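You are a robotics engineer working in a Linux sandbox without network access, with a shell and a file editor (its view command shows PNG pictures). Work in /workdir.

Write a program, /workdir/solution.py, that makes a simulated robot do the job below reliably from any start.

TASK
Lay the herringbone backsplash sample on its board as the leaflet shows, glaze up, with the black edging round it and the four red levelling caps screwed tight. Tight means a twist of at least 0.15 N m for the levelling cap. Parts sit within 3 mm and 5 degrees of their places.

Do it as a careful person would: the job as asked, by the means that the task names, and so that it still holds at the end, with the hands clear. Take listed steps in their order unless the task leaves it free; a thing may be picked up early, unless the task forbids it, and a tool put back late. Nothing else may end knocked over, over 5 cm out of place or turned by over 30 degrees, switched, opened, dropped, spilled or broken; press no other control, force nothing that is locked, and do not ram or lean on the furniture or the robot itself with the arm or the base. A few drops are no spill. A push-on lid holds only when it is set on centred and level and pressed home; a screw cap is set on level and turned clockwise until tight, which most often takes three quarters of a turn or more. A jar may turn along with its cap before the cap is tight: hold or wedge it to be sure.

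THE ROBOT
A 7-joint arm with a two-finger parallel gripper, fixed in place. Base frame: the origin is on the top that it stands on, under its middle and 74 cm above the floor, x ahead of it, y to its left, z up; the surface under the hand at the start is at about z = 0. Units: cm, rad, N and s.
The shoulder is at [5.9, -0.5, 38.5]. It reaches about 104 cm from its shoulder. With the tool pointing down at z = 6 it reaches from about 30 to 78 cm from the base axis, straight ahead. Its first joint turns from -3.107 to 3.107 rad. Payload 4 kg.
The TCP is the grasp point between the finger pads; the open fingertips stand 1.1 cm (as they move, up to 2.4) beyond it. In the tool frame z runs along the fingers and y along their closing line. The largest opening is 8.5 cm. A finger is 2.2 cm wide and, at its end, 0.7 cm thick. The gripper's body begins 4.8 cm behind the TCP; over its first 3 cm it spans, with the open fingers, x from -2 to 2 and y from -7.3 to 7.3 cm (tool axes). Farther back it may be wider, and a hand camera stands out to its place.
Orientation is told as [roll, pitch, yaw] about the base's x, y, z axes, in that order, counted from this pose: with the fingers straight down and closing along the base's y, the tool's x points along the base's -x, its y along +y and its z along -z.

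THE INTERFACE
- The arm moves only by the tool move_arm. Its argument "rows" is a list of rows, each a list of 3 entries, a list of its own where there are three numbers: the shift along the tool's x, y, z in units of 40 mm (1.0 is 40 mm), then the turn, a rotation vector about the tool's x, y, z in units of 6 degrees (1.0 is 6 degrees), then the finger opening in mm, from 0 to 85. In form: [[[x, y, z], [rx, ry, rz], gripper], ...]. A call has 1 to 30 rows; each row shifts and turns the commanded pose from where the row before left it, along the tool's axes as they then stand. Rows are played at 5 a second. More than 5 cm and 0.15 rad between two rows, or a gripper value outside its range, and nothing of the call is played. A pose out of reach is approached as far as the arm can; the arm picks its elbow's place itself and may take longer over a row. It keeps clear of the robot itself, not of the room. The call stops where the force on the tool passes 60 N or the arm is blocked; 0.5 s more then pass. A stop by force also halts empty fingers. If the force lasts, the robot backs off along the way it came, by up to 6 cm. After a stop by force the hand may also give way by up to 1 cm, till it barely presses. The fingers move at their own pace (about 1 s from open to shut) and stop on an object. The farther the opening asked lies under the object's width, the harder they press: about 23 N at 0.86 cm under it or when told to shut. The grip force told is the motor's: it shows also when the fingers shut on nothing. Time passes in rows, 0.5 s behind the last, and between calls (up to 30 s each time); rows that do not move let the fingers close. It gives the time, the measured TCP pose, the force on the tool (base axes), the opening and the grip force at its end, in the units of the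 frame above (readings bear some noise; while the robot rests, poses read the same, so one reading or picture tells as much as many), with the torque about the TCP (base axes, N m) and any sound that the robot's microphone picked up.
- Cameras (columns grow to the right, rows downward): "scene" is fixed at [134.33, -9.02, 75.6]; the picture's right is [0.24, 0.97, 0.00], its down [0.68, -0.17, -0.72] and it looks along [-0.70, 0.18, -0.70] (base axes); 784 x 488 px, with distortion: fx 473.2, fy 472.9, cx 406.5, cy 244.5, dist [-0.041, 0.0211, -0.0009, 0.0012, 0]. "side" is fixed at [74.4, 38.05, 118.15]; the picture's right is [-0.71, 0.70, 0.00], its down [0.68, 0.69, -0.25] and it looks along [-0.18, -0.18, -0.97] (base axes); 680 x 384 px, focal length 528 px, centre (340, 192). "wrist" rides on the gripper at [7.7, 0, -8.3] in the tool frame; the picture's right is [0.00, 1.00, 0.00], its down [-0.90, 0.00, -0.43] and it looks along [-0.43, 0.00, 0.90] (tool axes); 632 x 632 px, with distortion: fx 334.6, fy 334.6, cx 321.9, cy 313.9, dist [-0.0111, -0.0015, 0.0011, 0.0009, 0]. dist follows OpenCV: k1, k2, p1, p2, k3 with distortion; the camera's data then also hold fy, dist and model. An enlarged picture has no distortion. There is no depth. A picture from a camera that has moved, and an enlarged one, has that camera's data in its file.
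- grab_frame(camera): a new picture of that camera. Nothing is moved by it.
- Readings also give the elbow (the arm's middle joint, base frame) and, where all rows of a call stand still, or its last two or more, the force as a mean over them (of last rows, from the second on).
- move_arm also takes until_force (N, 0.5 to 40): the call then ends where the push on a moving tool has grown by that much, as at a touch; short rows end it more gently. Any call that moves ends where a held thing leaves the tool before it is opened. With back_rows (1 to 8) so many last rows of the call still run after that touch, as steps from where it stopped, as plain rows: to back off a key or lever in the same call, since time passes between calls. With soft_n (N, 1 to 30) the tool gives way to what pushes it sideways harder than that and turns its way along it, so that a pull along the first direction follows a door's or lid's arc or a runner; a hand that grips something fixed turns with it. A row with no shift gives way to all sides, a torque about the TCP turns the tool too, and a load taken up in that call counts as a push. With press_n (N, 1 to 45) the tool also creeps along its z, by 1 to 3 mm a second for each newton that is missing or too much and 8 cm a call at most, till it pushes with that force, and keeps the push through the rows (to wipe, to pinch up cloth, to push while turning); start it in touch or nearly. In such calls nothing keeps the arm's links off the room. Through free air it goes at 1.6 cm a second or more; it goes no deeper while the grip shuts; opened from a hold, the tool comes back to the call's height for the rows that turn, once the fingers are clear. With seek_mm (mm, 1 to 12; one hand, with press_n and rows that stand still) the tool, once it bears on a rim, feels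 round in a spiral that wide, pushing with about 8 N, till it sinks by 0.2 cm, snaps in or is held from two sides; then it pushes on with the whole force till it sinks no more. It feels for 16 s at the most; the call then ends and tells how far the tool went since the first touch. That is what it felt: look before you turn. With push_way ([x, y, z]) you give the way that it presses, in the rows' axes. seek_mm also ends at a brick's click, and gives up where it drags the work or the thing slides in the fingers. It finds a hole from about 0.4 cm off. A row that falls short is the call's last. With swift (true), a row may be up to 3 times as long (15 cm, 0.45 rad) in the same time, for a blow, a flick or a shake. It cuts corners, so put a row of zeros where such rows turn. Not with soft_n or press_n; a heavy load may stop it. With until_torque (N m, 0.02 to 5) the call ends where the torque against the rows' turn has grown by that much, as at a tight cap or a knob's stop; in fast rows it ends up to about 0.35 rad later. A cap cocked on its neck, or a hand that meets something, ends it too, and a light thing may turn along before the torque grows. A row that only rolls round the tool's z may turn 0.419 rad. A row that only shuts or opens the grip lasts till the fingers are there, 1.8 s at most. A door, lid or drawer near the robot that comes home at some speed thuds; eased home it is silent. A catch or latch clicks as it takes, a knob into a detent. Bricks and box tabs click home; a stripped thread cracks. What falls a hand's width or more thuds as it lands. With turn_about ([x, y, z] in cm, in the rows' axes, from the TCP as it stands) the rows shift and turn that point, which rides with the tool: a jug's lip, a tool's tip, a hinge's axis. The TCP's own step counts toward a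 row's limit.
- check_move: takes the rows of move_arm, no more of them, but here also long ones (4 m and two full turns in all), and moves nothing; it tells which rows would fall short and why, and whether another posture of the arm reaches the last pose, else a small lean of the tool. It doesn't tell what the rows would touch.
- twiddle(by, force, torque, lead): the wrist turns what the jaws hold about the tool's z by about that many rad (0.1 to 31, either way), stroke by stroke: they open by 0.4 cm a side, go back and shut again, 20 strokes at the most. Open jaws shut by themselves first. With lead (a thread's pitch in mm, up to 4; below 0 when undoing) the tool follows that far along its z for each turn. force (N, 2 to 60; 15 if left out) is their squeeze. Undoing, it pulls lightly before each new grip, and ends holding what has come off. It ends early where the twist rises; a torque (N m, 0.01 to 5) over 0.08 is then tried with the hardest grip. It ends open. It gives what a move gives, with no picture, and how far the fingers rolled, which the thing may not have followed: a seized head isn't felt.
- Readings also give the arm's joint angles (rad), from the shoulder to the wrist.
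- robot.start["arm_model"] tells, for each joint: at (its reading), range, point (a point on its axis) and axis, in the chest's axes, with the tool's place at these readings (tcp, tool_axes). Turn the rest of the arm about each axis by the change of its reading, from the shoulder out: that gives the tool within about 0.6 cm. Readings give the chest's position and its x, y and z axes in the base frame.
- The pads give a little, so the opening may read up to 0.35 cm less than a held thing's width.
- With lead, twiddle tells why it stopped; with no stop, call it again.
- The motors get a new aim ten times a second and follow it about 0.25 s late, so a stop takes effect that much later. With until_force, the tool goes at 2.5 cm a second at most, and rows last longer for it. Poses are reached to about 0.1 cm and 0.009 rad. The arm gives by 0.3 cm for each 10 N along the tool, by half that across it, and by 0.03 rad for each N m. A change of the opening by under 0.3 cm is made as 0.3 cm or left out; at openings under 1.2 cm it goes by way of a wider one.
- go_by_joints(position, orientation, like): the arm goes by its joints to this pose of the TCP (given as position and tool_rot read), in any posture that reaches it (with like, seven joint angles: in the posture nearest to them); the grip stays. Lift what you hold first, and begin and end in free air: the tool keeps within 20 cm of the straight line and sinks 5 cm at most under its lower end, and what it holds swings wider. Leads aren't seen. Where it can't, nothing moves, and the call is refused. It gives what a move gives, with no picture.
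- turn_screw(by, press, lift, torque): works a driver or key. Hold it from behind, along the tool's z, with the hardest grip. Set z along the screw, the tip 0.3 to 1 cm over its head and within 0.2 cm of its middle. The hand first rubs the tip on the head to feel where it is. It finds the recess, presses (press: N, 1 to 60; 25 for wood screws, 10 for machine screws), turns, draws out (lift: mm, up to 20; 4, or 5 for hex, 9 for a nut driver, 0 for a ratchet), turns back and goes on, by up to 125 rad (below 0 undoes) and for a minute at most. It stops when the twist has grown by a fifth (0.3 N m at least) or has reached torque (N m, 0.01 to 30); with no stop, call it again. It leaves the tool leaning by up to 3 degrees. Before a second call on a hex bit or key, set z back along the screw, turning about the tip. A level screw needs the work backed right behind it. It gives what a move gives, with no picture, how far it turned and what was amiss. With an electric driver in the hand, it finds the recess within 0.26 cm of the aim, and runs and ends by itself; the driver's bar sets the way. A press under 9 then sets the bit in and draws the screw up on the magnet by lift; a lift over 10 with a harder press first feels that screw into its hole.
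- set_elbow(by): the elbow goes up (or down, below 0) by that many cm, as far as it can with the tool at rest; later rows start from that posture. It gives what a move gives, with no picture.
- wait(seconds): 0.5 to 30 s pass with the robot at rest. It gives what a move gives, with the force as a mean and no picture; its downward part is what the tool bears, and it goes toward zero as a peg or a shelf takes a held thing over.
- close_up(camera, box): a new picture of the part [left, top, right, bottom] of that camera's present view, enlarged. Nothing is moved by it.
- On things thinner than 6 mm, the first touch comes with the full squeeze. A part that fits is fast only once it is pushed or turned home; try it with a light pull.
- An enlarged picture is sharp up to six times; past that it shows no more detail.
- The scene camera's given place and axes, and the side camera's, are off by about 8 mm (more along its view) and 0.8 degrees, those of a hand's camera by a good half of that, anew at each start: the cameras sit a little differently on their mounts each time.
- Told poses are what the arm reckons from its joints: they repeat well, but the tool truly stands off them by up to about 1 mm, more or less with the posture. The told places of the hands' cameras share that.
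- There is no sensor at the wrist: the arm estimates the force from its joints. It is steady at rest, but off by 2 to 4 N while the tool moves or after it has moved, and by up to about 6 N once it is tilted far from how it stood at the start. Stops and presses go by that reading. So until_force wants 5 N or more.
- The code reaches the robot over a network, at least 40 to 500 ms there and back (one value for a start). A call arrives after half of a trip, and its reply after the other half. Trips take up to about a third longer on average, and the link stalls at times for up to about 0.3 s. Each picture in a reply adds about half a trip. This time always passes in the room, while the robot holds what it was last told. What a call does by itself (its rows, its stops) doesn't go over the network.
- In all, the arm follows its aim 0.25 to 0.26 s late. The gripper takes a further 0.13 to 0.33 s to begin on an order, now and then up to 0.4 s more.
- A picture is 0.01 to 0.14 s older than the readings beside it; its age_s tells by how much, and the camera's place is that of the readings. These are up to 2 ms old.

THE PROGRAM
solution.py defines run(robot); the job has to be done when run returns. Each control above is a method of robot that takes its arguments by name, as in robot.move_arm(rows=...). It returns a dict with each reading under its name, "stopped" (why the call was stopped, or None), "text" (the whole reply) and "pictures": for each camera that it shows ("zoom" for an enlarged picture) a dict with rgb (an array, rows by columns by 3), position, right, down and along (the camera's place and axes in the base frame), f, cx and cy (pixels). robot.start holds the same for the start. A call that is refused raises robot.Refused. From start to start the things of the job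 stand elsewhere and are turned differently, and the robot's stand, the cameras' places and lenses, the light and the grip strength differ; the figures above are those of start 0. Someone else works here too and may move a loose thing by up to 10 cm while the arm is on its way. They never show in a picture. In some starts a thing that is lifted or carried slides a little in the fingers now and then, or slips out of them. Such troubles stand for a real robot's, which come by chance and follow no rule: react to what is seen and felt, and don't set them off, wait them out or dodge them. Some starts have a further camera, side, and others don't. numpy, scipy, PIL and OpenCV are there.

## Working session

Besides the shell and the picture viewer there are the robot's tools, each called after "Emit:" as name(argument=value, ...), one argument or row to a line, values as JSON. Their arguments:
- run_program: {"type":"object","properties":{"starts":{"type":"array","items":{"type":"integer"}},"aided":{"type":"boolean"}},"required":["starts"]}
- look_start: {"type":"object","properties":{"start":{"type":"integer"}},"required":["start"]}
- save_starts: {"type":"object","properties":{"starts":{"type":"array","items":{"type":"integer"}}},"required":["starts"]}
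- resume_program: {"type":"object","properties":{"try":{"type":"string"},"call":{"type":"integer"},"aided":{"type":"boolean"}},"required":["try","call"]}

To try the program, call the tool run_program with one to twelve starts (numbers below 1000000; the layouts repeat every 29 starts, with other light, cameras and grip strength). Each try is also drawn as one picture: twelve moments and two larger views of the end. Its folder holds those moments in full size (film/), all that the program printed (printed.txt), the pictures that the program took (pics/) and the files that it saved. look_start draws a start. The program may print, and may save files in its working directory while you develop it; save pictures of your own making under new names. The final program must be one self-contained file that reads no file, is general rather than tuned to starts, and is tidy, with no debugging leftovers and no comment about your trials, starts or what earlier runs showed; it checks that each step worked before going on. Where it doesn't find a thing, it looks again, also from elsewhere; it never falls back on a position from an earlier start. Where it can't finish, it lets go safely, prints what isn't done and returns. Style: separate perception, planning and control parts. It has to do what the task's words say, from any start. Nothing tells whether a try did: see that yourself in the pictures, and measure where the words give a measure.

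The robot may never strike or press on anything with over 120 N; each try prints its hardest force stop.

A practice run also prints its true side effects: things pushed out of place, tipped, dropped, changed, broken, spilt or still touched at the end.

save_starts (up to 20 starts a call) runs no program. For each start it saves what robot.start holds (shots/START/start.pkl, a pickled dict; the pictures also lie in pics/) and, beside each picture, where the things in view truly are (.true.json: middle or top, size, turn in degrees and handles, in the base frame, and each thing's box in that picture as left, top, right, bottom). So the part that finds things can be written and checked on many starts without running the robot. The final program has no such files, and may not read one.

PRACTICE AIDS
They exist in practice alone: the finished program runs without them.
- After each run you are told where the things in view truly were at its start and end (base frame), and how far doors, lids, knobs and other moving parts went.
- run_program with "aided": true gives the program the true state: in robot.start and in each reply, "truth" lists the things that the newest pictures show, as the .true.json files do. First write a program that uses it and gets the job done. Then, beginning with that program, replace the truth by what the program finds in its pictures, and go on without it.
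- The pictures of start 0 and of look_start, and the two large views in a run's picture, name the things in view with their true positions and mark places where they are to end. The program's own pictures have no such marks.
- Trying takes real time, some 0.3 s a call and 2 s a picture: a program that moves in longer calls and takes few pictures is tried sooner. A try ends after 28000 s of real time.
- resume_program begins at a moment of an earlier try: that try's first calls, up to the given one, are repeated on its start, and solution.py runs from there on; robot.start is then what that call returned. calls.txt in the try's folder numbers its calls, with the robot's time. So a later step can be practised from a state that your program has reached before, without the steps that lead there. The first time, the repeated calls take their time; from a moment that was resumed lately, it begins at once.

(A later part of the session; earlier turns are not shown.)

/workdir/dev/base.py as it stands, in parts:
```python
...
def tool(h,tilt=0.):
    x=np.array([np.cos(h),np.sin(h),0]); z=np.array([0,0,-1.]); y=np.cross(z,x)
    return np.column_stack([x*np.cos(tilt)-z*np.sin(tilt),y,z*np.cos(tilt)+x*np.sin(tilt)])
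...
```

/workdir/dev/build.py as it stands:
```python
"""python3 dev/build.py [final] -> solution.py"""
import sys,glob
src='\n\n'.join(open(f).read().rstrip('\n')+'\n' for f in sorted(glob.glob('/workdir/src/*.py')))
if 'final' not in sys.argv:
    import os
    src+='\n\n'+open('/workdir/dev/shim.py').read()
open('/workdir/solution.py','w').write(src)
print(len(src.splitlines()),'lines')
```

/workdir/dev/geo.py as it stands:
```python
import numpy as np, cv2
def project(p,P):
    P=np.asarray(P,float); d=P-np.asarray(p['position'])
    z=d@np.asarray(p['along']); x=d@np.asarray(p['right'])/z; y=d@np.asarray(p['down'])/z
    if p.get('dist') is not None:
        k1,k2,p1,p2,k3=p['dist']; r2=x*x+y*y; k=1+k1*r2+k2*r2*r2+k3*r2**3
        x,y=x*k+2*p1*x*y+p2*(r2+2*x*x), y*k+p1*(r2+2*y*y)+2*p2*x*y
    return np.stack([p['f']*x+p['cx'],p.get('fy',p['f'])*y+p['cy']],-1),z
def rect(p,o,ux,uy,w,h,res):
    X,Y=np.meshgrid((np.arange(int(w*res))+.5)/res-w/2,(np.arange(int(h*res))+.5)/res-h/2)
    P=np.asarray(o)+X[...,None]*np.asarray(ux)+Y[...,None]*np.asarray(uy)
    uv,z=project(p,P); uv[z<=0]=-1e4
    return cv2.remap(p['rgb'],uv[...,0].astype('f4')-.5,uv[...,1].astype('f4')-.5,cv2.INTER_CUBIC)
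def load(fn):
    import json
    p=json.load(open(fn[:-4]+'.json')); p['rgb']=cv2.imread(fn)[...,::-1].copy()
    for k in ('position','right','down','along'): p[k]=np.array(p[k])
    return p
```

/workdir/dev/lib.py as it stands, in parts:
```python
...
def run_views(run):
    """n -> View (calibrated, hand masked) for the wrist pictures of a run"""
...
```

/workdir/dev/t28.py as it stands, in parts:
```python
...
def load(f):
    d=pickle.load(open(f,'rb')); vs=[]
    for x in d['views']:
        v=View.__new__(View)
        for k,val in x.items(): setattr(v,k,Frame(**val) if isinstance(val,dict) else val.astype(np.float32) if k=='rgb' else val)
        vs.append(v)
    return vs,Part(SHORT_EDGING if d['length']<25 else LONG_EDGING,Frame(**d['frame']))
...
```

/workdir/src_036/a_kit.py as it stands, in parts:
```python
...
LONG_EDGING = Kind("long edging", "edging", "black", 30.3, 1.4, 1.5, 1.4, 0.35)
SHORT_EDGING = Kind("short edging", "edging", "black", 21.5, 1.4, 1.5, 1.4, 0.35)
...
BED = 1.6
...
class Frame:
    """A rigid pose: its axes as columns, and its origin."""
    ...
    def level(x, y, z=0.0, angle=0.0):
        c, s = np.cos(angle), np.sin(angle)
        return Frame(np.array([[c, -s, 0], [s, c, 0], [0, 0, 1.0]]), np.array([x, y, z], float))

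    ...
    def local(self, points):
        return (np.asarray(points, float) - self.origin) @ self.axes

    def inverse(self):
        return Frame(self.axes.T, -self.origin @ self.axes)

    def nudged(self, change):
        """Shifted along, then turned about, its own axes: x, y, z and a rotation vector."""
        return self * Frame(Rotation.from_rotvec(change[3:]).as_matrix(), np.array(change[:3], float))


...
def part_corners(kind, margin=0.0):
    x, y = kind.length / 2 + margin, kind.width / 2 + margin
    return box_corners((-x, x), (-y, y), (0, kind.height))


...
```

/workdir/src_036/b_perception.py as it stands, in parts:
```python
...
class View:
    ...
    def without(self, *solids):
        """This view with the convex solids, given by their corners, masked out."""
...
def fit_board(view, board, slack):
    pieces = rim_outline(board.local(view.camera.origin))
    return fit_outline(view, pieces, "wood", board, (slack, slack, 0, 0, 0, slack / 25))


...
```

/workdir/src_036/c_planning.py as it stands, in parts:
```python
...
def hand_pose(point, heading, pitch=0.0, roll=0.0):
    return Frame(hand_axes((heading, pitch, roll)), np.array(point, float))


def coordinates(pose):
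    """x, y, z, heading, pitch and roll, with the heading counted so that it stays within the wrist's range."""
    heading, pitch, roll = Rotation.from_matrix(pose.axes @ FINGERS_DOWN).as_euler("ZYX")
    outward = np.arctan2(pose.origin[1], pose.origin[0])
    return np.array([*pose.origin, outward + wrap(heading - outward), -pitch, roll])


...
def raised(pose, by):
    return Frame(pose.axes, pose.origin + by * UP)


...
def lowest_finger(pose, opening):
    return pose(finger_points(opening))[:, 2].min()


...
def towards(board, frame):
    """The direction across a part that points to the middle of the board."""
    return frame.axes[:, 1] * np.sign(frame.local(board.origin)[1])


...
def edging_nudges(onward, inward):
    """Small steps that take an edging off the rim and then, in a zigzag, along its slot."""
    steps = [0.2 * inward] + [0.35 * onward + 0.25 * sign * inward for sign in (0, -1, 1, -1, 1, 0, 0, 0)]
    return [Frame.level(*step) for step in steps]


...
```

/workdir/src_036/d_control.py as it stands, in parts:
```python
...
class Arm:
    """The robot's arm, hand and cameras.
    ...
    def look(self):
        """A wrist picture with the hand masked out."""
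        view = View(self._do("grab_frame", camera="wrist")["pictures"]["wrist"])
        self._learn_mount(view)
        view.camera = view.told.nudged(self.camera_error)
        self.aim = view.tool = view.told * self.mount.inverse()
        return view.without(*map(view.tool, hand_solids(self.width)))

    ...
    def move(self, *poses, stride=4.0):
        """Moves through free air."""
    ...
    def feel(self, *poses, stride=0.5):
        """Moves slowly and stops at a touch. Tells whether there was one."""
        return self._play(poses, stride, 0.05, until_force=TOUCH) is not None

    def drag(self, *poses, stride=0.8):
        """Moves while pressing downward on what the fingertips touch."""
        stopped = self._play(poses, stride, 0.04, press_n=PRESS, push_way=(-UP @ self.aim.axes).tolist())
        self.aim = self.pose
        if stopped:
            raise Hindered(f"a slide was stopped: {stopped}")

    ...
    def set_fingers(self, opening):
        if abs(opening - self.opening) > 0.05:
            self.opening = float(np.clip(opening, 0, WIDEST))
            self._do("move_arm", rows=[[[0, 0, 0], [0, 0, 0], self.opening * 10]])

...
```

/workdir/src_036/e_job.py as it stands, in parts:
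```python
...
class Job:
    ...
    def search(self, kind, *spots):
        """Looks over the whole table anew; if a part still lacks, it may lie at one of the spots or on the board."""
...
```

```bash
cd /workdir && cat > dev/t40.py <<'E'
from lib import *
import glob
rows=[]
for d in sorted(glob.glob('/workdir/runs/0[12][3789]_*')):
    run=os.path.basename(d)
    if run[:3] not in('017','018','019','023'): continue
    L=open(d+'/log.txt').read().split('\n')
    try: V=run_views(run)
    except Exception as e: print(run,'skip',e); continue
    for i,l in enumerate(L):
        if '> set_down' in l and 'LAY' in l and 'edging' in l:
            m=re.search(r'hold<([^>]*)>.*-> \(([-\d.]+) ([-\d.]+) ([-\d.]+)\|([-\d.]+)\)',l)
            goal=Frame.level(float(m[2]),float(m[3]),BED,np.radians(float(m[5])))
            j=i-1
            while 'pic wrist' not in L[j]: j-=1
            n=int(re.search(r'#(\d+)',L[j])[1]); v=V[n]
            mb=[re.search(r'fit_board view\d+ \(([-\d.]+) ([-\d.]+) [-\d.]+\|([-\d.]+)\)',x) for x in L[j:i]]; mb=[x for x in mb if x]
            if not mb: continue
            board=Frame.level(float(mb[0][1]),float(mb[0][2]),0,np.radians(float(mb[0][3])))
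            inward=towards(board,goal)
            def pose(x):
                q=re.search(r'<([-\d.]+) ([-\d.]+) ([-\d.]+) h([-\d.]+) p([-\d.]+) r([-\d.]+)>',x); c=list(map(float,q.groups())); return hand_pose(c[:3],*c[3:])
            lat=lambda p:(p([0,0,2.4])-goal.origin)@inward
            ph=pose(L[j-1]) if '<' in L[j-1] else None
            k=i+1; P=[]
            while L[k].strip().startswith('#'): P.append(pose(L[k])); k+=1
            t=[x.split('->')[1].strip() for x in L[k:k+16] if '= touch' in x]
            # tiles seen in the hover picture: lateral offset from where the board puts them
            kind=LONG_EDGING if 'long' in l else SHORT_EDGING
            vv=v.without((v.tool*Frame(np.diag([1.,-1,-1]),np.array([0,0,2.77])))(part_corners(kind,0.3)))
            f=fit_board(vv,board,0.5)
            print(run[9:],kind.name[:5],'hold',m[1][-18:],'hover %.2f'%lat(ph),'down',' '.join('%.2f'%lat(p) for p in P),'| rim %.2f (%.2f/%.2f)'%((f.frame(board.local(goal.origin))-goal.origin)@inward,f.support,f.sighted),t)
            rows.append((run,n,kind.name,vars(board),vars(goal)))
pickle.dump(rows,open('/workdir/dev/hovers.pkl','wb'))
E
cd dev && python3 t40.py
```

```text
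2031 long  hold h0.00 p-0.00 r0.00 hover 0.08 down -0.02 -0.05 -0.06 | rim -0.01 (1.00/0.20) ['-0.103', '-0.123']
2031 short hold h0.00 p-0.00 r0.00 hover 0.11 down 0.00 0.05 0.03 | rim 0.00 (1.00/0.35) ['-0.123', '-0.123']
2031 short hold h0.00 p-0.00 r0.00 hover 0.03 down -0.08 -0.09 -0.08 | rim 0.00 (0.50/0.10) ['-0.103', '-0.113']
2040 long  hold h0.00 p-0.00 r0.00 hover 0.12 down -0.02 -0.03 -0.01 | rim -0.01 (1.00/0.20) ['-0.023', '-0.023']
2040 short hold h0.00 p-0.00 r0.00 hover -0.02 down 0.01 0.04 0.03 | rim -0.00 (0.75/0.15) ['0.017', '-0.003']
2040 short hold h0.00 p-0.00 r0.00 hover -0.01 down -0.07 -0.01 -0.12 | rim -0.03 (1.00/0.35) ['-0.013', '-0.003']
2052 long  hold h0.00 p-0.00 r0.00 hover -0.17 down 0.00 0.07 0.06 | rim -0.03 (0.75/0.15) ['0.477', '0.127']
2052 short hold h0.00 p-0.00 r0.00 hover -0.11 down -0.02 -0.00 -0.01 | rim -0.05 (1.00/0.25) ['0.017', '0.007']
2052 short hold h0.00 p-0.00 r0.00 hover -0.04 down 0.02 -0.00 -0.05 | rim 0.00 (0.00/0.00) ['0.017', '0.097']
2055 long  hold h0.00 p-0.00 r0.00 hover 0.01 down 0.02 -0.01 -0.00 | rim -0.01 (0.75/0.15) ['0.467', '0.087']
2055 short hold h0.00 p-0.00 r0.00 hover -0.02 down 0.04 0.02 0.02 | rim -0.00 (0.50/0.10) ['-0.073', '-0.073']
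2055 short hold h0.00 p-0.00 r0.00 hover -0.09 down 0.01 -0.03 -0.02 | rim -0.03 (1.00/0.25) ['-0.043', '-0.053']
2902 long  hold -3.14 p-0.00 r0.00 hover 0.19 down 0.06 0.05 0.05 | rim -0.02 (0.75/0.15) ['0.077', '0.467']
2902 short hold h0.00 p-0.00 r0.00 hover -0.01 down -0.03 0.01 0.01 | rim -0.02 (1.00/0.25) ['-0.033', '-0.033']
2902 short hold -3.14 p-0.00 r0.00 hover -0.08 down 0.02 0.02 -0.02 | rim 0.00 (0.00/0.00) ['-0.043', '-0.053']
2903 long  hold h0.00 p-0.00 r0.00 hover -0.02 down 0.06 0.11 0.10 | rim 0.00 (1.00/0.20) ['-0.043', '-0.023']
2903 short hold h0.00 p-0.00 r0.00 hover -0.09 down -0.02 0.00 -0.01 | rim -0.00 (1.00/0.35) ['-0.033', '-0.033']
2903 short hold h0.00 p-0.00 r0.00 hover 0.15 down -0.10 -0.10 -0.10 | rim 0.01 (1.00/0.30) ['-0.003', '-0.033']
2904 long  hold h0.00 p-0.00 r0.00 hover -0.16 down 0.06 -0.01 -0.01 | rim 0.00 (0.00/0.00) ['-0.023', '-0.013']
2904 short hold h0.00 p-0.00 r0.00 hover 0.08 down -0.03 -0.02 -0.04 | rim -0.07 (1.00/0.35) ['-0.023', '-0.013']
2904 short hold h0.00 p-0.00 r0.00 hover -0.05 down -0.01 0.01 0.02 | rim -0.03 (1.00/0.30) ['-0.003', '-0.003']
2905 long  hold h0.00 p-0.00 r0.00 hover 0.35 down 0.04 0.03 -0.01 | rim -0.01 (1.00/0.20) ['0.487', '0.097']
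2905 short hold h0.00 p-0.00 r0.00 hover 0.13 down 0.01 -0.02 -0.02 | rim -0.02 (1.00/0.40) ['-0.003', '-0.013']
2905 short hold h0.00 p-0.00 r0.00 hover -0.11 down 0.08 -0.02 -0.04 | rim -0.03 (1.00/0.30) ['-0.013', '-0.013']
2906 long  hold h0.00 p-0.00 r0.00 hover -0.08 down -0.02 -0.00 -0.02 | rim 0.00 (0.00/0.00) ['0.127', '0.497']
2906 short hold h0.00 p-0.00 r0.00 hover 0.08 down 0.07 0.02 0.01 | rim 0.03 (1.00/0.40) ['-0.023', '-0.033']
2906 short hold h0.00 p-0.00 r0.00 hover -0.03 down -0.04 0.01 0.01 | rim -0.06 (1.00/0.35) ['-0.023', '-0.003']
2907 long  hold h0.00 p-0.00 r0.00 hover 0.14 down 0.04 0.02 0.07 | rim -0.03 (0.75/0.15) ['0.307', '0.577']
2907 short hold h0.00 p-0.00 r0.00 hover 0.01 down 0.07 0.11 0.06 | rim 0.00 (0.00/0.00) ['-0.023', '-0.053']
2907 short hold h0.00 p-0.00 r0.00 hover 0.01 down -0.06 -0.11 -0.11 | rim -0.01 (1.00/0.25) ['-0.033', '-0.013']
2908 long  hold -3.14 p-0.00 r0.00 hover -0.18 down 0.16 0.09 0.09 | rim 0.00 (0.00/0.00) ['0.687', '0.287']
2908 short hold -3.14 p-0.00 r0.00 hover -0.01 down 0.05 0.05 0.05 | rim -0.04 (1.00/0.25) ['-0.043', '-0.023']
2908 short hold -3.14 p-0.00 r0.00 hover 0.08 down 0.01 -0.09 -0.09 | rim 0.02 (1.00/0.25) ['-0.053', '-0.053']
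2909 long  hold h0.00 p-0.00 r0.00 hover 0.01 down 0.07 0.08 0.08 | rim 0.00 (0.00/0.00) ['-0.023', '-0.033']
2909 short hold h0.00 p-0.00 r0.00 hover -0.06 down 0.04 -0.01 -0.01 | rim 0.00 (0.25/0.05) ['-0.053', '-0.073']
2909 short hold h0.00 p-0.00 r0.00 hover -0.04 down 0.07 0.00 0.04 | rim -0.00 (1.00/0.35) ['-0.023', '-0.033']
2910 long  hold h0.00 p-0.00 r0.00 hover 0.13 down 0.04 -0.01 -0.03 | rim -0.05 (0.75/0.15) ['-0.013', '-0.003']
2910 short hold h0.00 p-0.00 r0.00 hover -0.02 down 0.01 0.01 -0.00 | rim -0.05 (1.00/0.25) ['0.127', '0.497']
2910 short hold h0.00 p-0.00 r0.00 hover -0.09 down 0.03 0.01 0.01 | rim 0.03 (1.00/0.25) ['-0.003', '-0.013']
2911 long  hold h0.00 p-0.00 r0.00 hover -0.11 down 0.06 0.04 0.13 | rim 0.00 (0.00/0.00) ['0.227', '0.207']
2911 short hold h0.00 p-0.00 r0.00 hover 0.02 down -0.06 -0.03 -0.09 | rim 0.03 (1.00/0.30) ['-0.033', '-0.033']
2911 short hold 0.00 p-0.00 r-0.08 hover -0.10 down -0.04 -0.02 -0.09 | rim 0.00 (0.50/0.10) ['0.087', '0.527']
2912 long  hold -3.14 p-0.00 r0.00 hover -0.03 down -0.04 0.01 0.00 | rim -0.07 (1.00/0.20) ['0.487', '0.097']
2912 short hold h0.00 p-0.00 r0.00 hover -0.01 down -0.01 0.05 0.05 | rim 0.00 (0.75/0.15) ['-0.023', '-0.023']
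2912 short hold h0.00 p-0.00 r0.00 hover 0.06 down -0.07 -0.00 0.01 | rim -0.03 (1.00/0.40) ['-0.003', '-0.023']
2933 long  hold h0.00 p-0.00 r0.00 hover -0.05 down 0.08 0.08 0.06 | rim -0.03 (1.00/0.20) ['-0.053', '-0.033']
2933 short hold h0.00 p-0.00 r0.00 hover -0.03 down 0.06 0.08 0.08 | rim 0.02 (1.00/0.30) ['-0.083', '-0.043']
2933 short hold h0.00 p-0.00 r0.00 hover -0.00 down 0.04 0.02 0.01 | rim 0.00 (0.75/0.15) ['-0.033', '-0.083']
2913 long  hold h0.00 p-0.00 r0.00 hover -0.04 down 0.06 0.12 0.12 | rim -0.03 (1.00/0.20) ['0.287', '0.287']
2913 short hold h0.00 p-0.00 r0.00 hover 0.02 down 0.12 0.07 0.08 | rim -0.06 (1.00/0.35) ['0.277', '0.307']
2913 short hold h0.00 p-0.00 r0.00 hover 0.03 down -0.06 -0.03 -0.03 | rim -0.05 (1.00/0.35) ['0.027', '0.047']
2914 long  hold h0.00 p-0.00 r0.00 hover -0.19 down 0.00 0.11 0.11 | rim 0.00 (0.00/0.00) ['0.217', '0.077']
2914 short hold h0.00 p-0.00 r0.00 hover -0.02 down -0.07 -0.00 -0.01 | rim -0.00 (0.75/0.15) ['-0.023', '-0.023']
2914 short hold h0.00 p-0.00 r0.00 hover 0.18 down 0.05 0.01 0.00 | rim -0.02 (1.00/0.30) ['-0.163', '-0.133']
2915 long  hold h0.00 p-0.00 r0.00 hover 0.08 down -0.06 -0.06 -0.07 | rim -0.00 (0.75/0.15) ['-0.033', '-0.043']
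2915 short hold h0.00 p-0.00 r0.00 hover 0.05 down -0.04 -0.02 -0.05 | rim 0.12 (1.00/0.25) ['-0.033', '-0.053']
2915 short hold h0.00 p-0.00 r0.16 hover 0.01 down 0.00 -0.04 -0.03 | rim 0.00 (0.00/0.00) ['-0.033', '-0.053']
2916 long  hold h0.00 p-0.00 r0.00 hover -0.13 down 0.04 0.09 0.06 | rim 0.00 (0.00/0.00) ['0.457', '0.027']
2916 short hold h0.00 p-0.00 r0.00 hover -0.06 down 0.04 -0.02 -0.01 | rim 0.00 (0.00/0.00) ['-0.053', '-0.063']
2916 short hold h0.00 p-0.00 r0.00 hover -0.07 down 0.10 0.03 0.06 | rim 0.01 (1.00/0.25) ['-0.053', '-0.093']
2917 long  hold h0.00 p-0.00 r0.00 hover 0.10 down -0.08 -0.05 -0.05 | rim 0.00 (0.00/0.00) ['-0.003', '-0.033']
2917 short hold h0.00 p-0.00 r0.00 hover 0.01 down -0.04 -0.04 -0.04 | rim -0.00 (0.75/0.15) ['-0.133', '-0.143']
2917 short hold h0.00 p-0.00 r0.00 hover 0.05 down 0.01 -0.05 -0.05 | rim -0.02 (1.00/0.25) ['-0.033', '-0.043']
2918 long  hold h0.00 p-0.00 r0.00 hover 0.09 down 0.05 0.05 0.03 | rim -0.04 (1.00/0.20) ['-0.003', '-0.033']
2918 short hold h0.00 p-0.00 r0.00 hover -0.00 down -0.00 0.02 0.03 | rim -0.01 (0.50/0.10) ['-0.013', '0.017']
2918 short hold h0.00 p-0.00 r0.00 hover 0.00 down -0.02 -0.06 -0.06 | rim 0.01 (1.00/0.25) ['-0.003', '-0.003']
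2919 long  hold h0.00 p-0.00 r0.00 hover -0.04 down 0.04 0.08 0.07 | rim 0.00 (0.00/0.00) ['0.627', '0.097']
2919 short hold h0.00 p-0.00 r0.00 hover 0.10 down 0.04 0.05 -0.01 | rim -0.00 (0.75/0.15) ['-0.043', '-0.043']
2919 short hold h0.00 p-0.00 r0.00 hover 0.00 down 0.03 0.02 -0.02 | rim -0.03 (1.00/0.35) ['-0.023', '-0.033']
2920 long  hold h0.00 p-0.00 r0.00 hover 0.03 down -0.06 -0.06 -0.07 | rim -0.08 (1.00/0.20) ['0.517', '0.117']
2920 short hold  h0.00 p0.10 r0.00 hover 0.02 down 0.05 0.03 0.03 | rim -0.00 (0.75/0.10) ['0.007', '-0.003']
2920 short hold h0.00 p-0.00 r0.00 hover -0.04 down 0.01 0.08 0.08 | rim 0.06 (1.00/0.25) ['0.007', '-0.003']
```

```bash
cd /workdir; cat > dev/extra.py <<'E'
# dev only: experiment at the release of an edging
class _Proxy:
    def __init__(s,r,start): s._r=r; s.start=start
    def __getattr__(s,k): return getattr(s._r,k)
def run(robot):
    g=robot.grab_frame(camera='wrist')
    arm=Arm(_Proxy(robot,{**robot.start,'pictures':g['pictures']})); arm.opening=0.0
    arm._learn_mount=lambda v:None
    p0=raised(hand_pose(arm.aim.origin,coordinates(arm.aim)[3]),0.2)
    rng=np.random.default_rng(0)
    def err():
        v=arm.look(); e=p0.local(v.tool([0,0,2.4]))-[0,0,2.4]; r=Rotation.from_matrix((p0.inverse()*v.tool).axes).as_rotvec()
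        return '(%.2f %.2f %.2f|%.0f %.0f %.0f)'%(*e,*(1000*r))
    for i in range(7):
        arm.move(raised(p0,3),stride=1.2)
        far=Frame.level(*rng.uniform((-25,-15),(-5,25)),3,0)*p0
        far=far.nudged([0,0,0,0,0,rng.uniform(-.8,.8)])
        arm.move(far,stride=3); arm.look(); arm.move(raised(p0,3),stride=3); arm.look()
        arm.move(raised(p0,2.7)); arm.feel(raised(p0,0.6),p0,stride=0.35)
        out=[err()]
        for k in range(3):
            arm.feel(p0); out.append(err())
        print(*out)
E
python3 dev/build.py
```

```text
2426 lines
```

Emit:
resume_program(
  try="036_start2901",
  call=398,
)

```text
start 2901: the program ran to its end; ended at 845 s after 99 calls; force stops 0; side effects: tl edge0 is still touched; picture: runs/039_start2901/film.png
truly, at the start (base frame, cm): tile sample board middle [55.8, 21.4, 2.1], turned 139.0 degrees; white half tile middle [28.9, 65.1, 0.5], turned 120.0 degrees; white tile middle [83.5, 16.3, 0.5], turned -143.0 degrees; white tile middle [97.7, 2.1, 0.5], turned 47.0 degrees; white tile middle [77.4, 7.4, 0.5], turned 134.0 degrees; white tile middle [86.0, -1.4, 0.5], turned 136.0 degrees; white half tile middle [46.1, 42.1, 0.5], turned 140.0 degrees; green tile middle [71.5, -0.3, 0.5], turned 120.0 degrees; green half tile middle [40.0, 35.7, 0.5], turned 126.0 degrees; green tile middle [83.0, -11.2, 0.5], turned 120.0 degrees; green tile middle [61.6, -14.9, 0.5], turned -98.0 degrees; green half tile middle [32.8, 31.2, 0.5], turned 105.0 degrees; green tile middle [71.4, -24.1, 0.5], turned -84.0 degrees; short black edging middle [26.4, 40.9, 0.8], turned 140.0 degrees; short black edging middle [29.8, 50.8, 0.8], turned 135.0 degrees; long black edging middle [26.7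, 54.0, 0.8], turned 135.0 degrees
truly, at the end (base frame, cm): tile sample board middle [55.8, 21.4, 2.1], turned 139.0 degrees; white half tile middle [51.1, 16.0, 2.1], turned 139.0 degrees; white tile middle [56.9, 14.4, 2.1], turned -131.0 degrees; white tile middle [48.3, 29.2, 2.1], turned 49.0 degrees; white tile middle [64.5, 15.0, 2.1], turned -131.0 degrees; white tile middle [55.9, 29.7, 2.1], turned -131.0 degrees; white half tile middle [61.8, 28.2, 2.1], turned 138.0 degrees; green tile middle [67.9, 22.8, 2.1], turned 139.0 degrees; green half tile middle [53.6, 35.4, 2.1], turned 138.0 degrees; green tile middle [45.0, 21.3, 2.1], turned 139.0 degrees; green tile middle [52.6, 21.8, 2.1], turned -41.0 degrees; green half tile middle [59.2, 8.9, 2.1], turned 139.0 degrees; green tile middle [60.2, 22.4, 2.1], turned -41.0 degrees; short black edging middle [66.9, 12.6, 3.2], turned 138.0 degrees; short black edging middle [29.8, 50.8, 0.8], turned 135.0 degrees; long black edging middle [48.6, 13.3, 2.4], turned 49.0 degrees
(-0.11 0.01 0.10|-4 -5 3) (0.09 0.03 -0.09|-0 7 3) (-0.02 -0.05 0.06|3 -2 -6) (-0.01 -0.02 -0.07|4 -2 3)
(0.02 -0.03 -0.03|-2 -2 0) (0.01 -0.03 0.01|-2 -2 0) (-0.01 0.03 0.08|6 2 1) (0.01 -0.03 -0.01|-2 -1 1)
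(-0.03 -0.00 0.06|3 3 -5) (-0.05 0.00 -0.01|-2 -9 4) (0.07 0.03 -0.00|3 3 4) (0.04 -0.01 -0.05|-5 -1 -5)
(0.11 -0.03 -0.01|3 9 -3) (0.02 -0.02 -0.01|-1 -3 -3) (-0.02 0.05 0.03|-1 -3 6) (-0.00 -0.04 -0.00|3 4 -2)
(-0.05 -0.02 0.03|1 -0 1) (-0.05 -0.02 0.05|0 -0 2) (0.05 0.03 -0.00|1 -1 0) (0.06 0.04 -0.02|1 -0 0)
(0.09 -0.07 -0.04|1 5 -2) (0.04 -0.03 -0.04|-2 2 -4) (0.02 -0.02 -0.02|-2 3 -4) (-0.03 -0.01 0.05|1 -5 6)
(0.01 -0.01 0.01|0 4 1) (0.02 -0.01 -0.05|4 -4 1) (0.04 0.04 0.04|-0 3 -3) (-0.06 -0.05 -0.05|-2 3 -0)
```

```bash
cd /workdir; cat > dev/extra.py <<'E'
# dev only: experiment at the release of an edging
import json as _js
class _Proxy:
    def __init__(s,r,start): s._r=r; s.start=start
    def __getattr__(s,k): return getattr(s._r,k)
def run(robot):
    S=_js.load(open('/workdir/dev/scan.json'))
    g=robot.grab_frame(camera='wrist')
    arm=Arm(_Proxy(robot,{**robot.start,'pictures':g['pictures']})); arm.opening=0.0
    arm._learn_mount=lambda v:None
    p0=hand_pose(arm.aim.origin,coordinates(arm.aim)[3]).nudged([-0.2,0,0,0,0,0]) if S.get('back') else hand_pose(arm.aim.origin,coordinates(arm.aim)[3])
    at=lambda dy,dz=0:p0.nudged([0,dy,-dz,0,0,0])
    def state():
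        tr=robot.grab_frame(camera='wrist')['truth']; tr=tr['things'] if isinstance(tr,dict) else tr
        t=min((t for t in tr if 'short' in t['name']),key=lambda t:np.linalg.norm(np.array(t['centre'][:2])-arm.pose.origin[:2]))
        return t['tilt'],t['foot_top_z']
    for dy,cage in S['trials']:
        arm.move(at(dy,2.5)); arm.feel(at(dy),stride=0.35)
        for k in range(6):
            v=arm.look(); e=p0.local(v.tool([0,0,2.7]))[1]; yaw=Rotation.from_matrix((p0.inverse()*v.tool).axes).as_rotvec()[2]
            if abs(e-dy)<0.025 and abs(yaw)<0.004 or k==5: break
            arm.feel(at(dy))
        before=state()
        if cage: arm.set_fingers(1.72); robot.wait(seconds=0.5)
        arm.set_fingers(2.2); s=state(); print('out %.2f yaw %.3f cage %d'%(e,yaw,cage),before,'->',s,end=' ')
        for k in range(3):
            if s[0]>60 or s[1][1]<3.15: break
            arm.move(at(0.25,3)); arm.set_fingers(0); arm.feel(at(0.25,1.5),at(0.25,-0.5),stride=0.3); print('touched',state(),end=' ')
            for st in edging_nudges(p0.axes[:,0]*(-1)**k,-p0.axes[:,1]):
                if lowest_finger(arm.pose,0)<3.08: break
                arm.drag(st*arm.aim)
            arm.move(raised(arm.aim,2)); s=state(); print('nudged',s,end=' ')
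        if s[0]>10 or s[1][1]>3.15: print('STOP'); break
        arm.move(at(0.25,2)); arm.set_fingers(2.2); arm.feel(at(0.25,-0.45),stride=0.3); arm.set_fingers(0); w=arm.width
        arm.move(at(0.25,2.5),stride=0.6); print('regrip w %.2f %.2f'%(w,arm.width))
        if arm.width<0.8: print('LOST',state()); break
        arm.move(at(7,2.5),stride=2); arm.feel(at(7,-1.0),at(7,-1.75),stride=0.4); arm.set_fingers(2.8); arm.look(); arm.feel(at(7,-2.33)); arm.set_fingers(0)
        arm.move(at(7,2.5),stride=1.2)
    arm.move(raised(arm.aim,4))
E
echo '{"trials":[[0.22,0],[0.30,0],[0.35,0],[0.40,0],[0.16,0],[0.12,0],[0.45,0],[0.52,0],[0.08,0],[0.04,0]]}' > dev/scan.json; python3 dev/build.py
```

```text
2426 lines
```

Emit:
resume_program(
  try="036_start2901",
  call=398,
  aided=true,
)

```text
start 2901: the program crashed; ended at 759 s after 19 calls; force stops 0; side effects: none; picture: runs/040_start2901/film.png
truly, at the start (base frame, cm): tile sample board middle [55.8, 21.4, 2.1], turned 139.0 degrees; white half tile middle [28.9, 65.1, 0.5], turned 120.0 degrees; white tile middle [83.5, 16.3, 0.5], turned -143.0 degrees; white tile middle [97.7, 2.1, 0.5], turned 47.0 degrees; white tile middle [77.4, 7.4, 0.5], turned 134.0 degrees; white tile middle [86.0, -1.4, 0.5], turned 136.0 degrees; white half tile middle [46.1, 42.1, 0.5], turned 140.0 degrees; green tile middle [71.5, -0.3, 0.5], turned 120.0 degrees; green half tile middle [40.0, 35.7, 0.5], turned 126.0 degrees; green tile middle [83.0, -11.2, 0.5], turned 120.0 degrees; green tile middle [61.6, -14.9, 0.5], turned -98.0 degrees; green half tile middle [32.8, 31.2, 0.5], turned 105.0 degrees; green tile middle [71.4, -24.1, 0.5], turned -84.0 degrees; short black edging middle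 [26.4, 40.9, 0.8], turned 140.0 degrees; short black edging middle [29.8, 50.8, 0.8], turned 135.0 degrees; long black edging middle [26.7, 54.0, 0.8], turned 135.0 degrees
truly, at the end (base frame, cm): tile sample board middle [55.8, 21.4, 2.1], turned 139.0 degrees; white half tile middle [51.1, 16.0, 2.1], turned 139.0 degrees; white tile middle [56.9, 14.4, 2.1], turned -131.0 degrees; white tile middle [48.3, 29.2, 2.1], turned 49.0 degrees; white tile middle [64.6, 15.0, 2.1], turned -131.0 degrees; white tile middle [55.9, 29.7, 2.1], turned -131.0 degrees; white half tile middle [61.8, 28.2, 2.1], turned 138.0 degrees; green tile middle [67.9, 22.8, 2.1], turned 139.0 degrees; green half tile middle [53.6, 35.4, 2.1], turned 138.0 degrees; green tile middle [45.0, 21.3, 2.1], turned 139.0 degrees; green tile middle [52.6, 21.8, 2.1], turned -41.0 degrees; green half tile middle [59.2, 8.9, 2.1], turned 139.0 degrees; green tile middle [60.2, 22.4, 2.1], turned -41.0 degrees; short black edging middle [67.2, 12.4, 2.4], turned 139.0 degrees; short black edging middle [29.8, 50.8, 0.8], turned 135.0 degrees; long black edging middle [48.6, 13.3, 2.4], turned 49.0 degrees
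out 0.20 yaw -0.000 cage 0 (0, [2.2, 3.7]) -> (0, [1.6, 3.1]) Traceback (most recent call last):
  File "<frozen runpy>", line 203, in _run_module_as_main
  File "<frozen runpy>", line 88, in _run_code
  File "<string>", line 35, in run
  File "solution.py", line 1781, in move
    raise Hindered(f"a move was stopped: {stopped or 'it fell short'}")
<run_path>.Hindered: a move was stopped: stopped in row 4: the held thing left the tool; the commanded pose is now the measured one
```

```bash
cd /workdir && python3 - <<'E'
s=open('dev/extra.py').read()
s=s.replace("    g=robot.grab_frame(camera='wrist')\n    arm=","    _js.dump({**S,'trials':S['trials'][1:]},open('/workdir/dev/scan.json','w')); S['trials']=S['trials'][:1]\n    g=robot.grab_frame(camera='wrist')\n    arm=",1)
s=s.replace("        if s[0]>10 or s[1][1]>3.15: print('STOP'); break\n","        break\n")
open('dev/extra.py','w').write(s)
E
echo '{"trials":[[0.0,1],[0.07,0],[0.35,0],[0.42,0],[0.50,0],[-0.07,1]]}' > dev/scan.json; python3 dev/build.py
```

```text
2426 lines
```

Emit:
resume_program(
  try="036_start2901",
  call=398,
  aided=true,
)

```text
start 2901: the program ran to its end; ended at 783 s after 42 calls; force stops 0; side effects: none; picture: runs/041_start2901/film.png
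truly, at the start (base frame, cm): tile sample board middle [55.8, 21.4, 2.1], turned 139.0 degrees; white half tile middle [28.9, 65.1, 0.5], turned 120.0 degrees; white tile middle [83.5, 16.3, 0.5], turned -143.0 degrees; white tile middle [97.7, 2.1, 0.5], turned 47.0 degrees; white tile middle [77.4, 7.4, 0.5], turned 134.0 degrees; white tile middle [86.0, -1.4, 0.5], turned 136.0 degrees; white half tile middle [46.1, 42.1, 0.5], turned 140.0 degrees; green tile middle [71.5, -0.3, 0.5], turned 120.0 degrees; green half tile middle [40.0, 35.7, 0.5], turned 126.0 degrees; green tile middle [83.0, -11.2, 0.5], turned 120.0 degrees; green tile middle [61.6, -14.9, 0.5], turned -98.0 degrees; green half tile middle [32.8, 31.2, 0.5], turned 105.0 degrees; green tile middle [71.4, -24.1, 0.5], turned -84.0 degrees; short black edging middle [26.4, 40.9, 0.8], turned 140.0 degrees; short black edging middle [29.8, 50.8, 0.8], turned 135.0 degrees; long black edging middle [26.7, 54.0, 0.8], turned 135.0 degrees
truly, at the end (base frame, cm): tile sample board middle [55.8, 21.4, 2.1], turned 139.0 degrees; white half tile middle [51.1, 16.0, 2.1], turned 139.0 degrees; white tile middle [56.9, 14.4, 2.1], turned -131.0 degrees; white tile middle [48.3, 29.2, 2.1], turned 49.0 degrees; white tile middle [64.5, 15.0, 2.1], turned -131.0 degrees; white tile middle [55.9, 29.7, 2.1], turned -131.0 degrees; white half tile middle [61.8, 28.2, 2.1], turned 138.0 degrees; green tile middle [67.9, 22.8, 2.1], turned 139.0 degrees; green half tile middle [53.6, 35.4, 2.1], turned 138.0 degrees; green tile middle [45.0, 21.3, 2.1], turned 139.0 degrees; green tile middle [52.6, 21.8, 2.1], turned -41.0 degrees; green half tile middle [59.2, 8.9, 2.1], turned 139.0 degrees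; green tile middle [60.2, 22.4, 2.1], turned -41.0 degrees; short black edging middle [67.0, 12.4, 2.4], turned 139.0 degrees; short black edging middle [29.8, 50.8, 0.8], turned 135.0 degrees; long black edging middle [48.6, 13.3, 2.4], turned 49.0 degrees
out 0.00 yaw 0.000 cage 1 (1, [2.2, 3.9]) -> (30, [1.6, 3.6]) touched (30, [1.6, 3.6]) nudged (27, [1.6, 3.6]) touched (28, [1.6, 3.6]) nudged (0, [1.6, 3.1])
```

Emit:
resume_program(
  try="036_start2901",
  call=398,
  aided=true,
)

```text
start 2901: the program ran to its end; ended at 750 s after 10 calls; force stops 0; side effects: none; picture: runs/042_start2901/film.png
truly, at the start (base frame, cm): tile sample board middle [55.8, 21.4, 2.1], turned 139.0 degrees; white half tile middle [28.9, 65.1, 0.5], turned 120.0 degrees; white tile middle [83.5, 16.3, 0.5], turned -143.0 degrees; white tile middle [97.7, 2.1, 0.5], turned 47.0 degrees; white tile middle [77.4, 7.4, 0.5], turned 134.0 degrees; white tile middle [86.0, -1.4, 0.5], turned 136.0 degrees; white half tile middle [46.1, 42.1, 0.5], turned 140.0 degrees; green tile middle [71.5, -0.3, 0.5], turned 120.0 degrees; green half tile middle [40.0, 35.7, 0.5], turned 126.0 degrees; green tile middle [83.0, -11.2, 0.5], turned 120.0 degrees; green tile middle [61.6, -14.9, 0.5], turned -98.0 degrees; green half tile middle [32.8, 31.2, 0.5], turned 105.0 degrees; green tile middle [71.4, -24.1, 0.5], turned -84.0 degrees; short black edging middle [26.4, 40.9, 0.8], turned 140.0 degrees; short black edging middle [29.8, 50.8, 0.8], turned 135.0 degrees; long black edging middle [26.7, 54.0, 0.8], turned 135.0 degrees
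truly, at the end (base frame, cm): tile sample board middle [55.8, 21.4, 2.1], turned 139.0 degrees; white half tile middle [51.1, 16.0, 2.1], turned 139.0 degrees; white tile middle [56.9, 14.4, 2.1], turned -131.0 degrees; white tile middle [48.3, 29.2, 2.1], turned 49.0 degrees; white tile middle [64.5, 15.0, 2.1], turned -131.0 degrees; white tile middle [55.9, 29.7, 2.1], turned -131.0 degrees; white half tile middle [61.8, 28.2, 2.1], turned 138.0 degrees; green tile middle [67.9, 22.8, 2.1], turned 139.0 degrees; green half tile middle [53.6, 35.4, 2.1], turned 138.0 degrees; green tile middle [45.0, 21.3, 2.1], turned 139.0 degrees; green tile middle [52.6, 21.8, 2.1], turned -41.0 degrees; green half tile middle [59.2, 8.9, 2.1], turned 139.0 degrees; green tile middle [60.2, 22.4, 2.1], turned -41.0 degrees; short black edging middle [67.1, 12.4, 2.4], turned 139.0 degrees; short black edging middle [29.8, 50.8, 0.8], turned 135.0 degrees; long black edging middle [48.6, 13.3, 2.4], turned 49.0 degrees
out 0.08 yaw -0.000 cage 0 (0, [2.2, 3.8]) -> (0, [1.6, 3.1])
```

Emit:
resume_program(
  try="036_start2901",
  call=398,
  aided=true,
)

```text
start 2901: the program ran to its end; ended at 750 s after 10 calls; force stops 0; side effects: none; picture: runs/043_start2901/film.png
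truly, at the start (base frame, cm): tile sample board middle [55.8, 21.4, 2.1], turned 139.0 degrees; white half tile middle [28.9, 65.1, 0.5], turned 120.0 degrees; white tile middle [83.5, 16.3, 0.5], turned -143.0 degrees; white tile middle [97.7, 2.1, 0.5], turned 47.0 degrees; white tile middle [77.4, 7.4, 0.5], turned 134.0 degrees; white tile middle [86.0, -1.4, 0.5], turned 136.0 degrees; white half tile middle [46.1, 42.1, 0.5], turned 140.0 degrees; green tile middle [71.5, -0.3, 0.5], turned 120.0 degrees; green half tile middle [40.0, 35.7, 0.5], turned 126.0 degrees; green tile middle [83.0, -11.2, 0.5], turned 120.0 degrees; green tile middle [61.6, -14.9, 0.5], turned -98.0 degrees; green half tile middle [32.8, 31.2, 0.5], turned 105.0 degrees; green tile middle [71.4, -24.1, 0.5], turned -84.0 degrees; short black edging middle [26.4, 40.9, 0.8], turned 140.0 degrees; short black edging middle [29.8, 50.8, 0.8], turned 135.0 degrees; long black edging middle [26.7, 54.0, 0.8], turned 135.0 degrees
truly, at the end (base frame, cm): tile sample board middle [55.8, 21.4, 2.1], turned 139.0 degrees; white half tile middle [51.1, 16.0, 2.1], turned 139.0 degrees; white tile middle [56.9, 14.4, 2.1], turned -131.0 degrees; white tile middle [48.3, 29.2, 2.1], turned 49.0 degrees; white tile middle [64.5, 15.0, 2.1], turned -131.0 degrees; white tile middle [55.9, 29.7, 2.1], turned -131.0 degrees; white half tile middle [61.8, 28.2, 2.1], turned 138.0 degrees; green tile middle [67.9, 22.8, 2.1], turned 139.0 degrees; green half tile middle [53.6, 35.4, 2.1], turned 138.0 degrees; green tile middle [45.0, 21.3, 2.1], turned 139.0 degrees; green tile middle [52.6, 21.8, 2.1], turned -41.0 degrees; green half tile middle [59.2, 8.9, 2.1], turned 139.0 degrees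; green tile middle [60.2, 22.4, 2.1], turned -41.0 degrees; short black edging middle [67.2, 12.4, 2.4], turned 139.0 degrees; short black edging middle [29.8, 50.8, 0.8], turned 135.0 degrees; long black edging middle [48.6, 13.3, 2.4], turned 49.0 degrees
out 0.34 yaw -0.000 cage 0 (0, [2.2, 3.8]) -> (0, [1.6, 3.1])
```

Emit:
resume_program(
  try="036_start2901",
  call=398,
  aided=true,
)

```text
start 2901: the program ran to its end; ended at 778 s after 36 calls; force stops 0; side effects: none; picture: runs/044_start2901/film.png
truly, at the start (base frame, cm): tile sample board middle [55.8, 21.4, 2.1], turned 139.0 degrees; white half tile middle [28.9, 65.1, 0.5], turned 120.0 degrees; white tile middle [83.5, 16.3, 0.5], turned -143.0 degrees; white tile middle [97.7, 2.1, 0.5], turned 47.0 degrees; white tile middle [77.4, 7.4, 0.5], turned 134.0 degrees; white tile middle [86.0, -1.4, 0.5], turned 136.0 degrees; white half tile middle [46.1, 42.1, 0.5], turned 140.0 degrees; green tile middle [71.5, -0.3, 0.5], turned 120.0 degrees; green half tile middle [40.0, 35.7, 0.5], turned 126.0 degrees; green tile middle [83.0, -11.2, 0.5], turned 120.0 degrees; green tile middle [61.6, -14.9, 0.5], turned -98.0 degrees; green half tile middle [32.8, 31.2, 0.5], turned 105.0 degrees; green tile middle [71.4, -24.1, 0.5], turned -84.0 degrees; short black edging middle [26.4, 40.9, 0.8], turned 140.0 degrees; short black edging middle [29.8, 50.8, 0.8], turned 135.0 degrees; long black edging middle [26.7, 54.0, 0.8], turned 135.0 degrees
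truly, at the end (base frame, cm): tile sample board middle [55.8, 21.4, 2.1], turned 139.0 degrees; white half tile middle [51.1, 16.0, 2.1], turned 139.0 degrees; white tile middle [56.9, 14.4, 2.1], turned -131.0 degrees; white tile middle [48.3, 29.2, 2.1], turned 49.0 degrees; white tile middle [64.5, 15.0, 2.1], turned -131.0 degrees; white tile middle [55.9, 29.7, 2.1], turned -131.0 degrees; white half tile middle [61.8, 28.2, 2.1], turned 138.0 degrees; green tile middle [67.9, 22.8, 2.1], turned 139.0 degrees; green half tile middle [53.6, 35.4, 2.1], turned 138.0 degrees; green tile middle [45.0, 21.3, 2.1], turned 139.0 degrees; green tile middle [52.6, 21.8, 2.1], turned -41.0 degrees; green half tile middle [59.2, 8.9, 2.1], turned 139.0 degrees; green tile middle [60.2, 22.4, 2.1], turned -41.0 degrees; short black edging middle [67.1, 12.3, 2.4], turned 139.0 degrees; short black edging middle [29.8, 50.8, 0.8], turned 135.0 degrees; long black edging middle [48.6, 13.3, 2.4], turned 49.0 degrees
out 0.43 yaw -0.000 cage 0 (0, [2.2, 3.8]) -> (29, [1.6, 3.6]) touched (27, [1.6, 3.6]) nudged (26, [1.6, 3.6]) touched (26, [1.6, 3.6]) nudged (0, [1.6, 3.1])
```

Emit:
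resume_program(
  try="036_start2901",
  call=398,
  aided=true,
)

```text
start 2901: the program ran to its end; ended at 790 s after 47 calls; force stops 0; side effects: none; picture: runs/045_start2901/film.png
truly, at the start (base frame, cm): tile sample board middle [55.8, 21.4, 2.1], turned 139.0 degrees; white half tile middle [28.9, 65.1, 0.5], turned 120.0 degrees; white tile middle [83.5, 16.3, 0.5], turned -143.0 degrees; white tile middle [97.7, 2.1, 0.5], turned 47.0 degrees; white tile middle [77.4, 7.4, 0.5], turned 134.0 degrees; white tile middle [86.0, -1.4, 0.5], turned 136.0 degrees; white half tile middle [46.1, 42.1, 0.5], turned 140.0 degrees; green tile middle [71.5, -0.3, 0.5], turned 120.0 degrees; green half tile middle [40.0, 35.7, 0.5], turned 126.0 degrees; green tile middle [83.0, -11.2, 0.5], turned 120.0 degrees; green tile middle [61.6, -14.9, 0.5], turned -98.0 degrees; green half tile middle [32.8, 31.2, 0.5], turned 105.0 degrees; green tile middle [71.4, -24.1, 0.5], turned -84.0 degrees; short black edging middle [26.4, 40.9, 0.8], turned 140.0 degrees; short black edging middle [29.8, 50.8, 0.8], turned 135.0 degrees; long black edging middle [26.7, 54.0, 0.8], turned 135.0 degrees
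truly, at the end (base frame, cm): tile sample board middle [55.8, 21.4, 2.1], turned 139.0 degrees; white half tile middle [51.1, 16.0, 2.1], turned 139.0 degrees; white tile middle [56.9, 14.4, 2.1], turned -131.0 degrees; white tile middle [48.3, 29.2, 2.1], turned 49.0 degrees; white tile middle [64.5, 15.0, 2.1], turned -131.0 degrees; white tile middle [55.9, 29.7, 2.1], turned -131.0 degrees; white half tile middle [61.8, 28.2, 2.1], turned 138.0 degrees; green tile middle [67.9, 22.8, 2.1], turned 139.0 degrees; green half tile middle [53.6, 35.4, 2.1], turned 138.0 degrees; green tile middle [45.0, 21.3, 2.1], turned 139.0 degrees; green tile middle [52.6, 21.8, 2.1], turned -41.0 degrees; green half tile middle [59.2, 8.9, 2.1], turned 139.0 degrees; green tile middle [60.2, 22.4, 2.1], turned -41.0 degrees; short black edging middle [67.2, 12.5, 2.4], turned 139.0 degrees; short black edging middle [29.8, 50.8, 0.8], turned 135.0 degrees; long black edging middle [48.6, 13.3, 2.4], turned 49.0 degrees
out 0.50 yaw -0.000 cage 0 (0, [2.2, 3.8]) -> (29, [1.6, 3.6]) touched (29, [1.6, 3.6]) nudged (28, [1.6, 3.6]) touched (28, [1.6, 3.6]) nudged (26, [1.6, 3.6]) touched (26, [1.6, 3.6]) nudged (0, [1.6, 3.1])
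```

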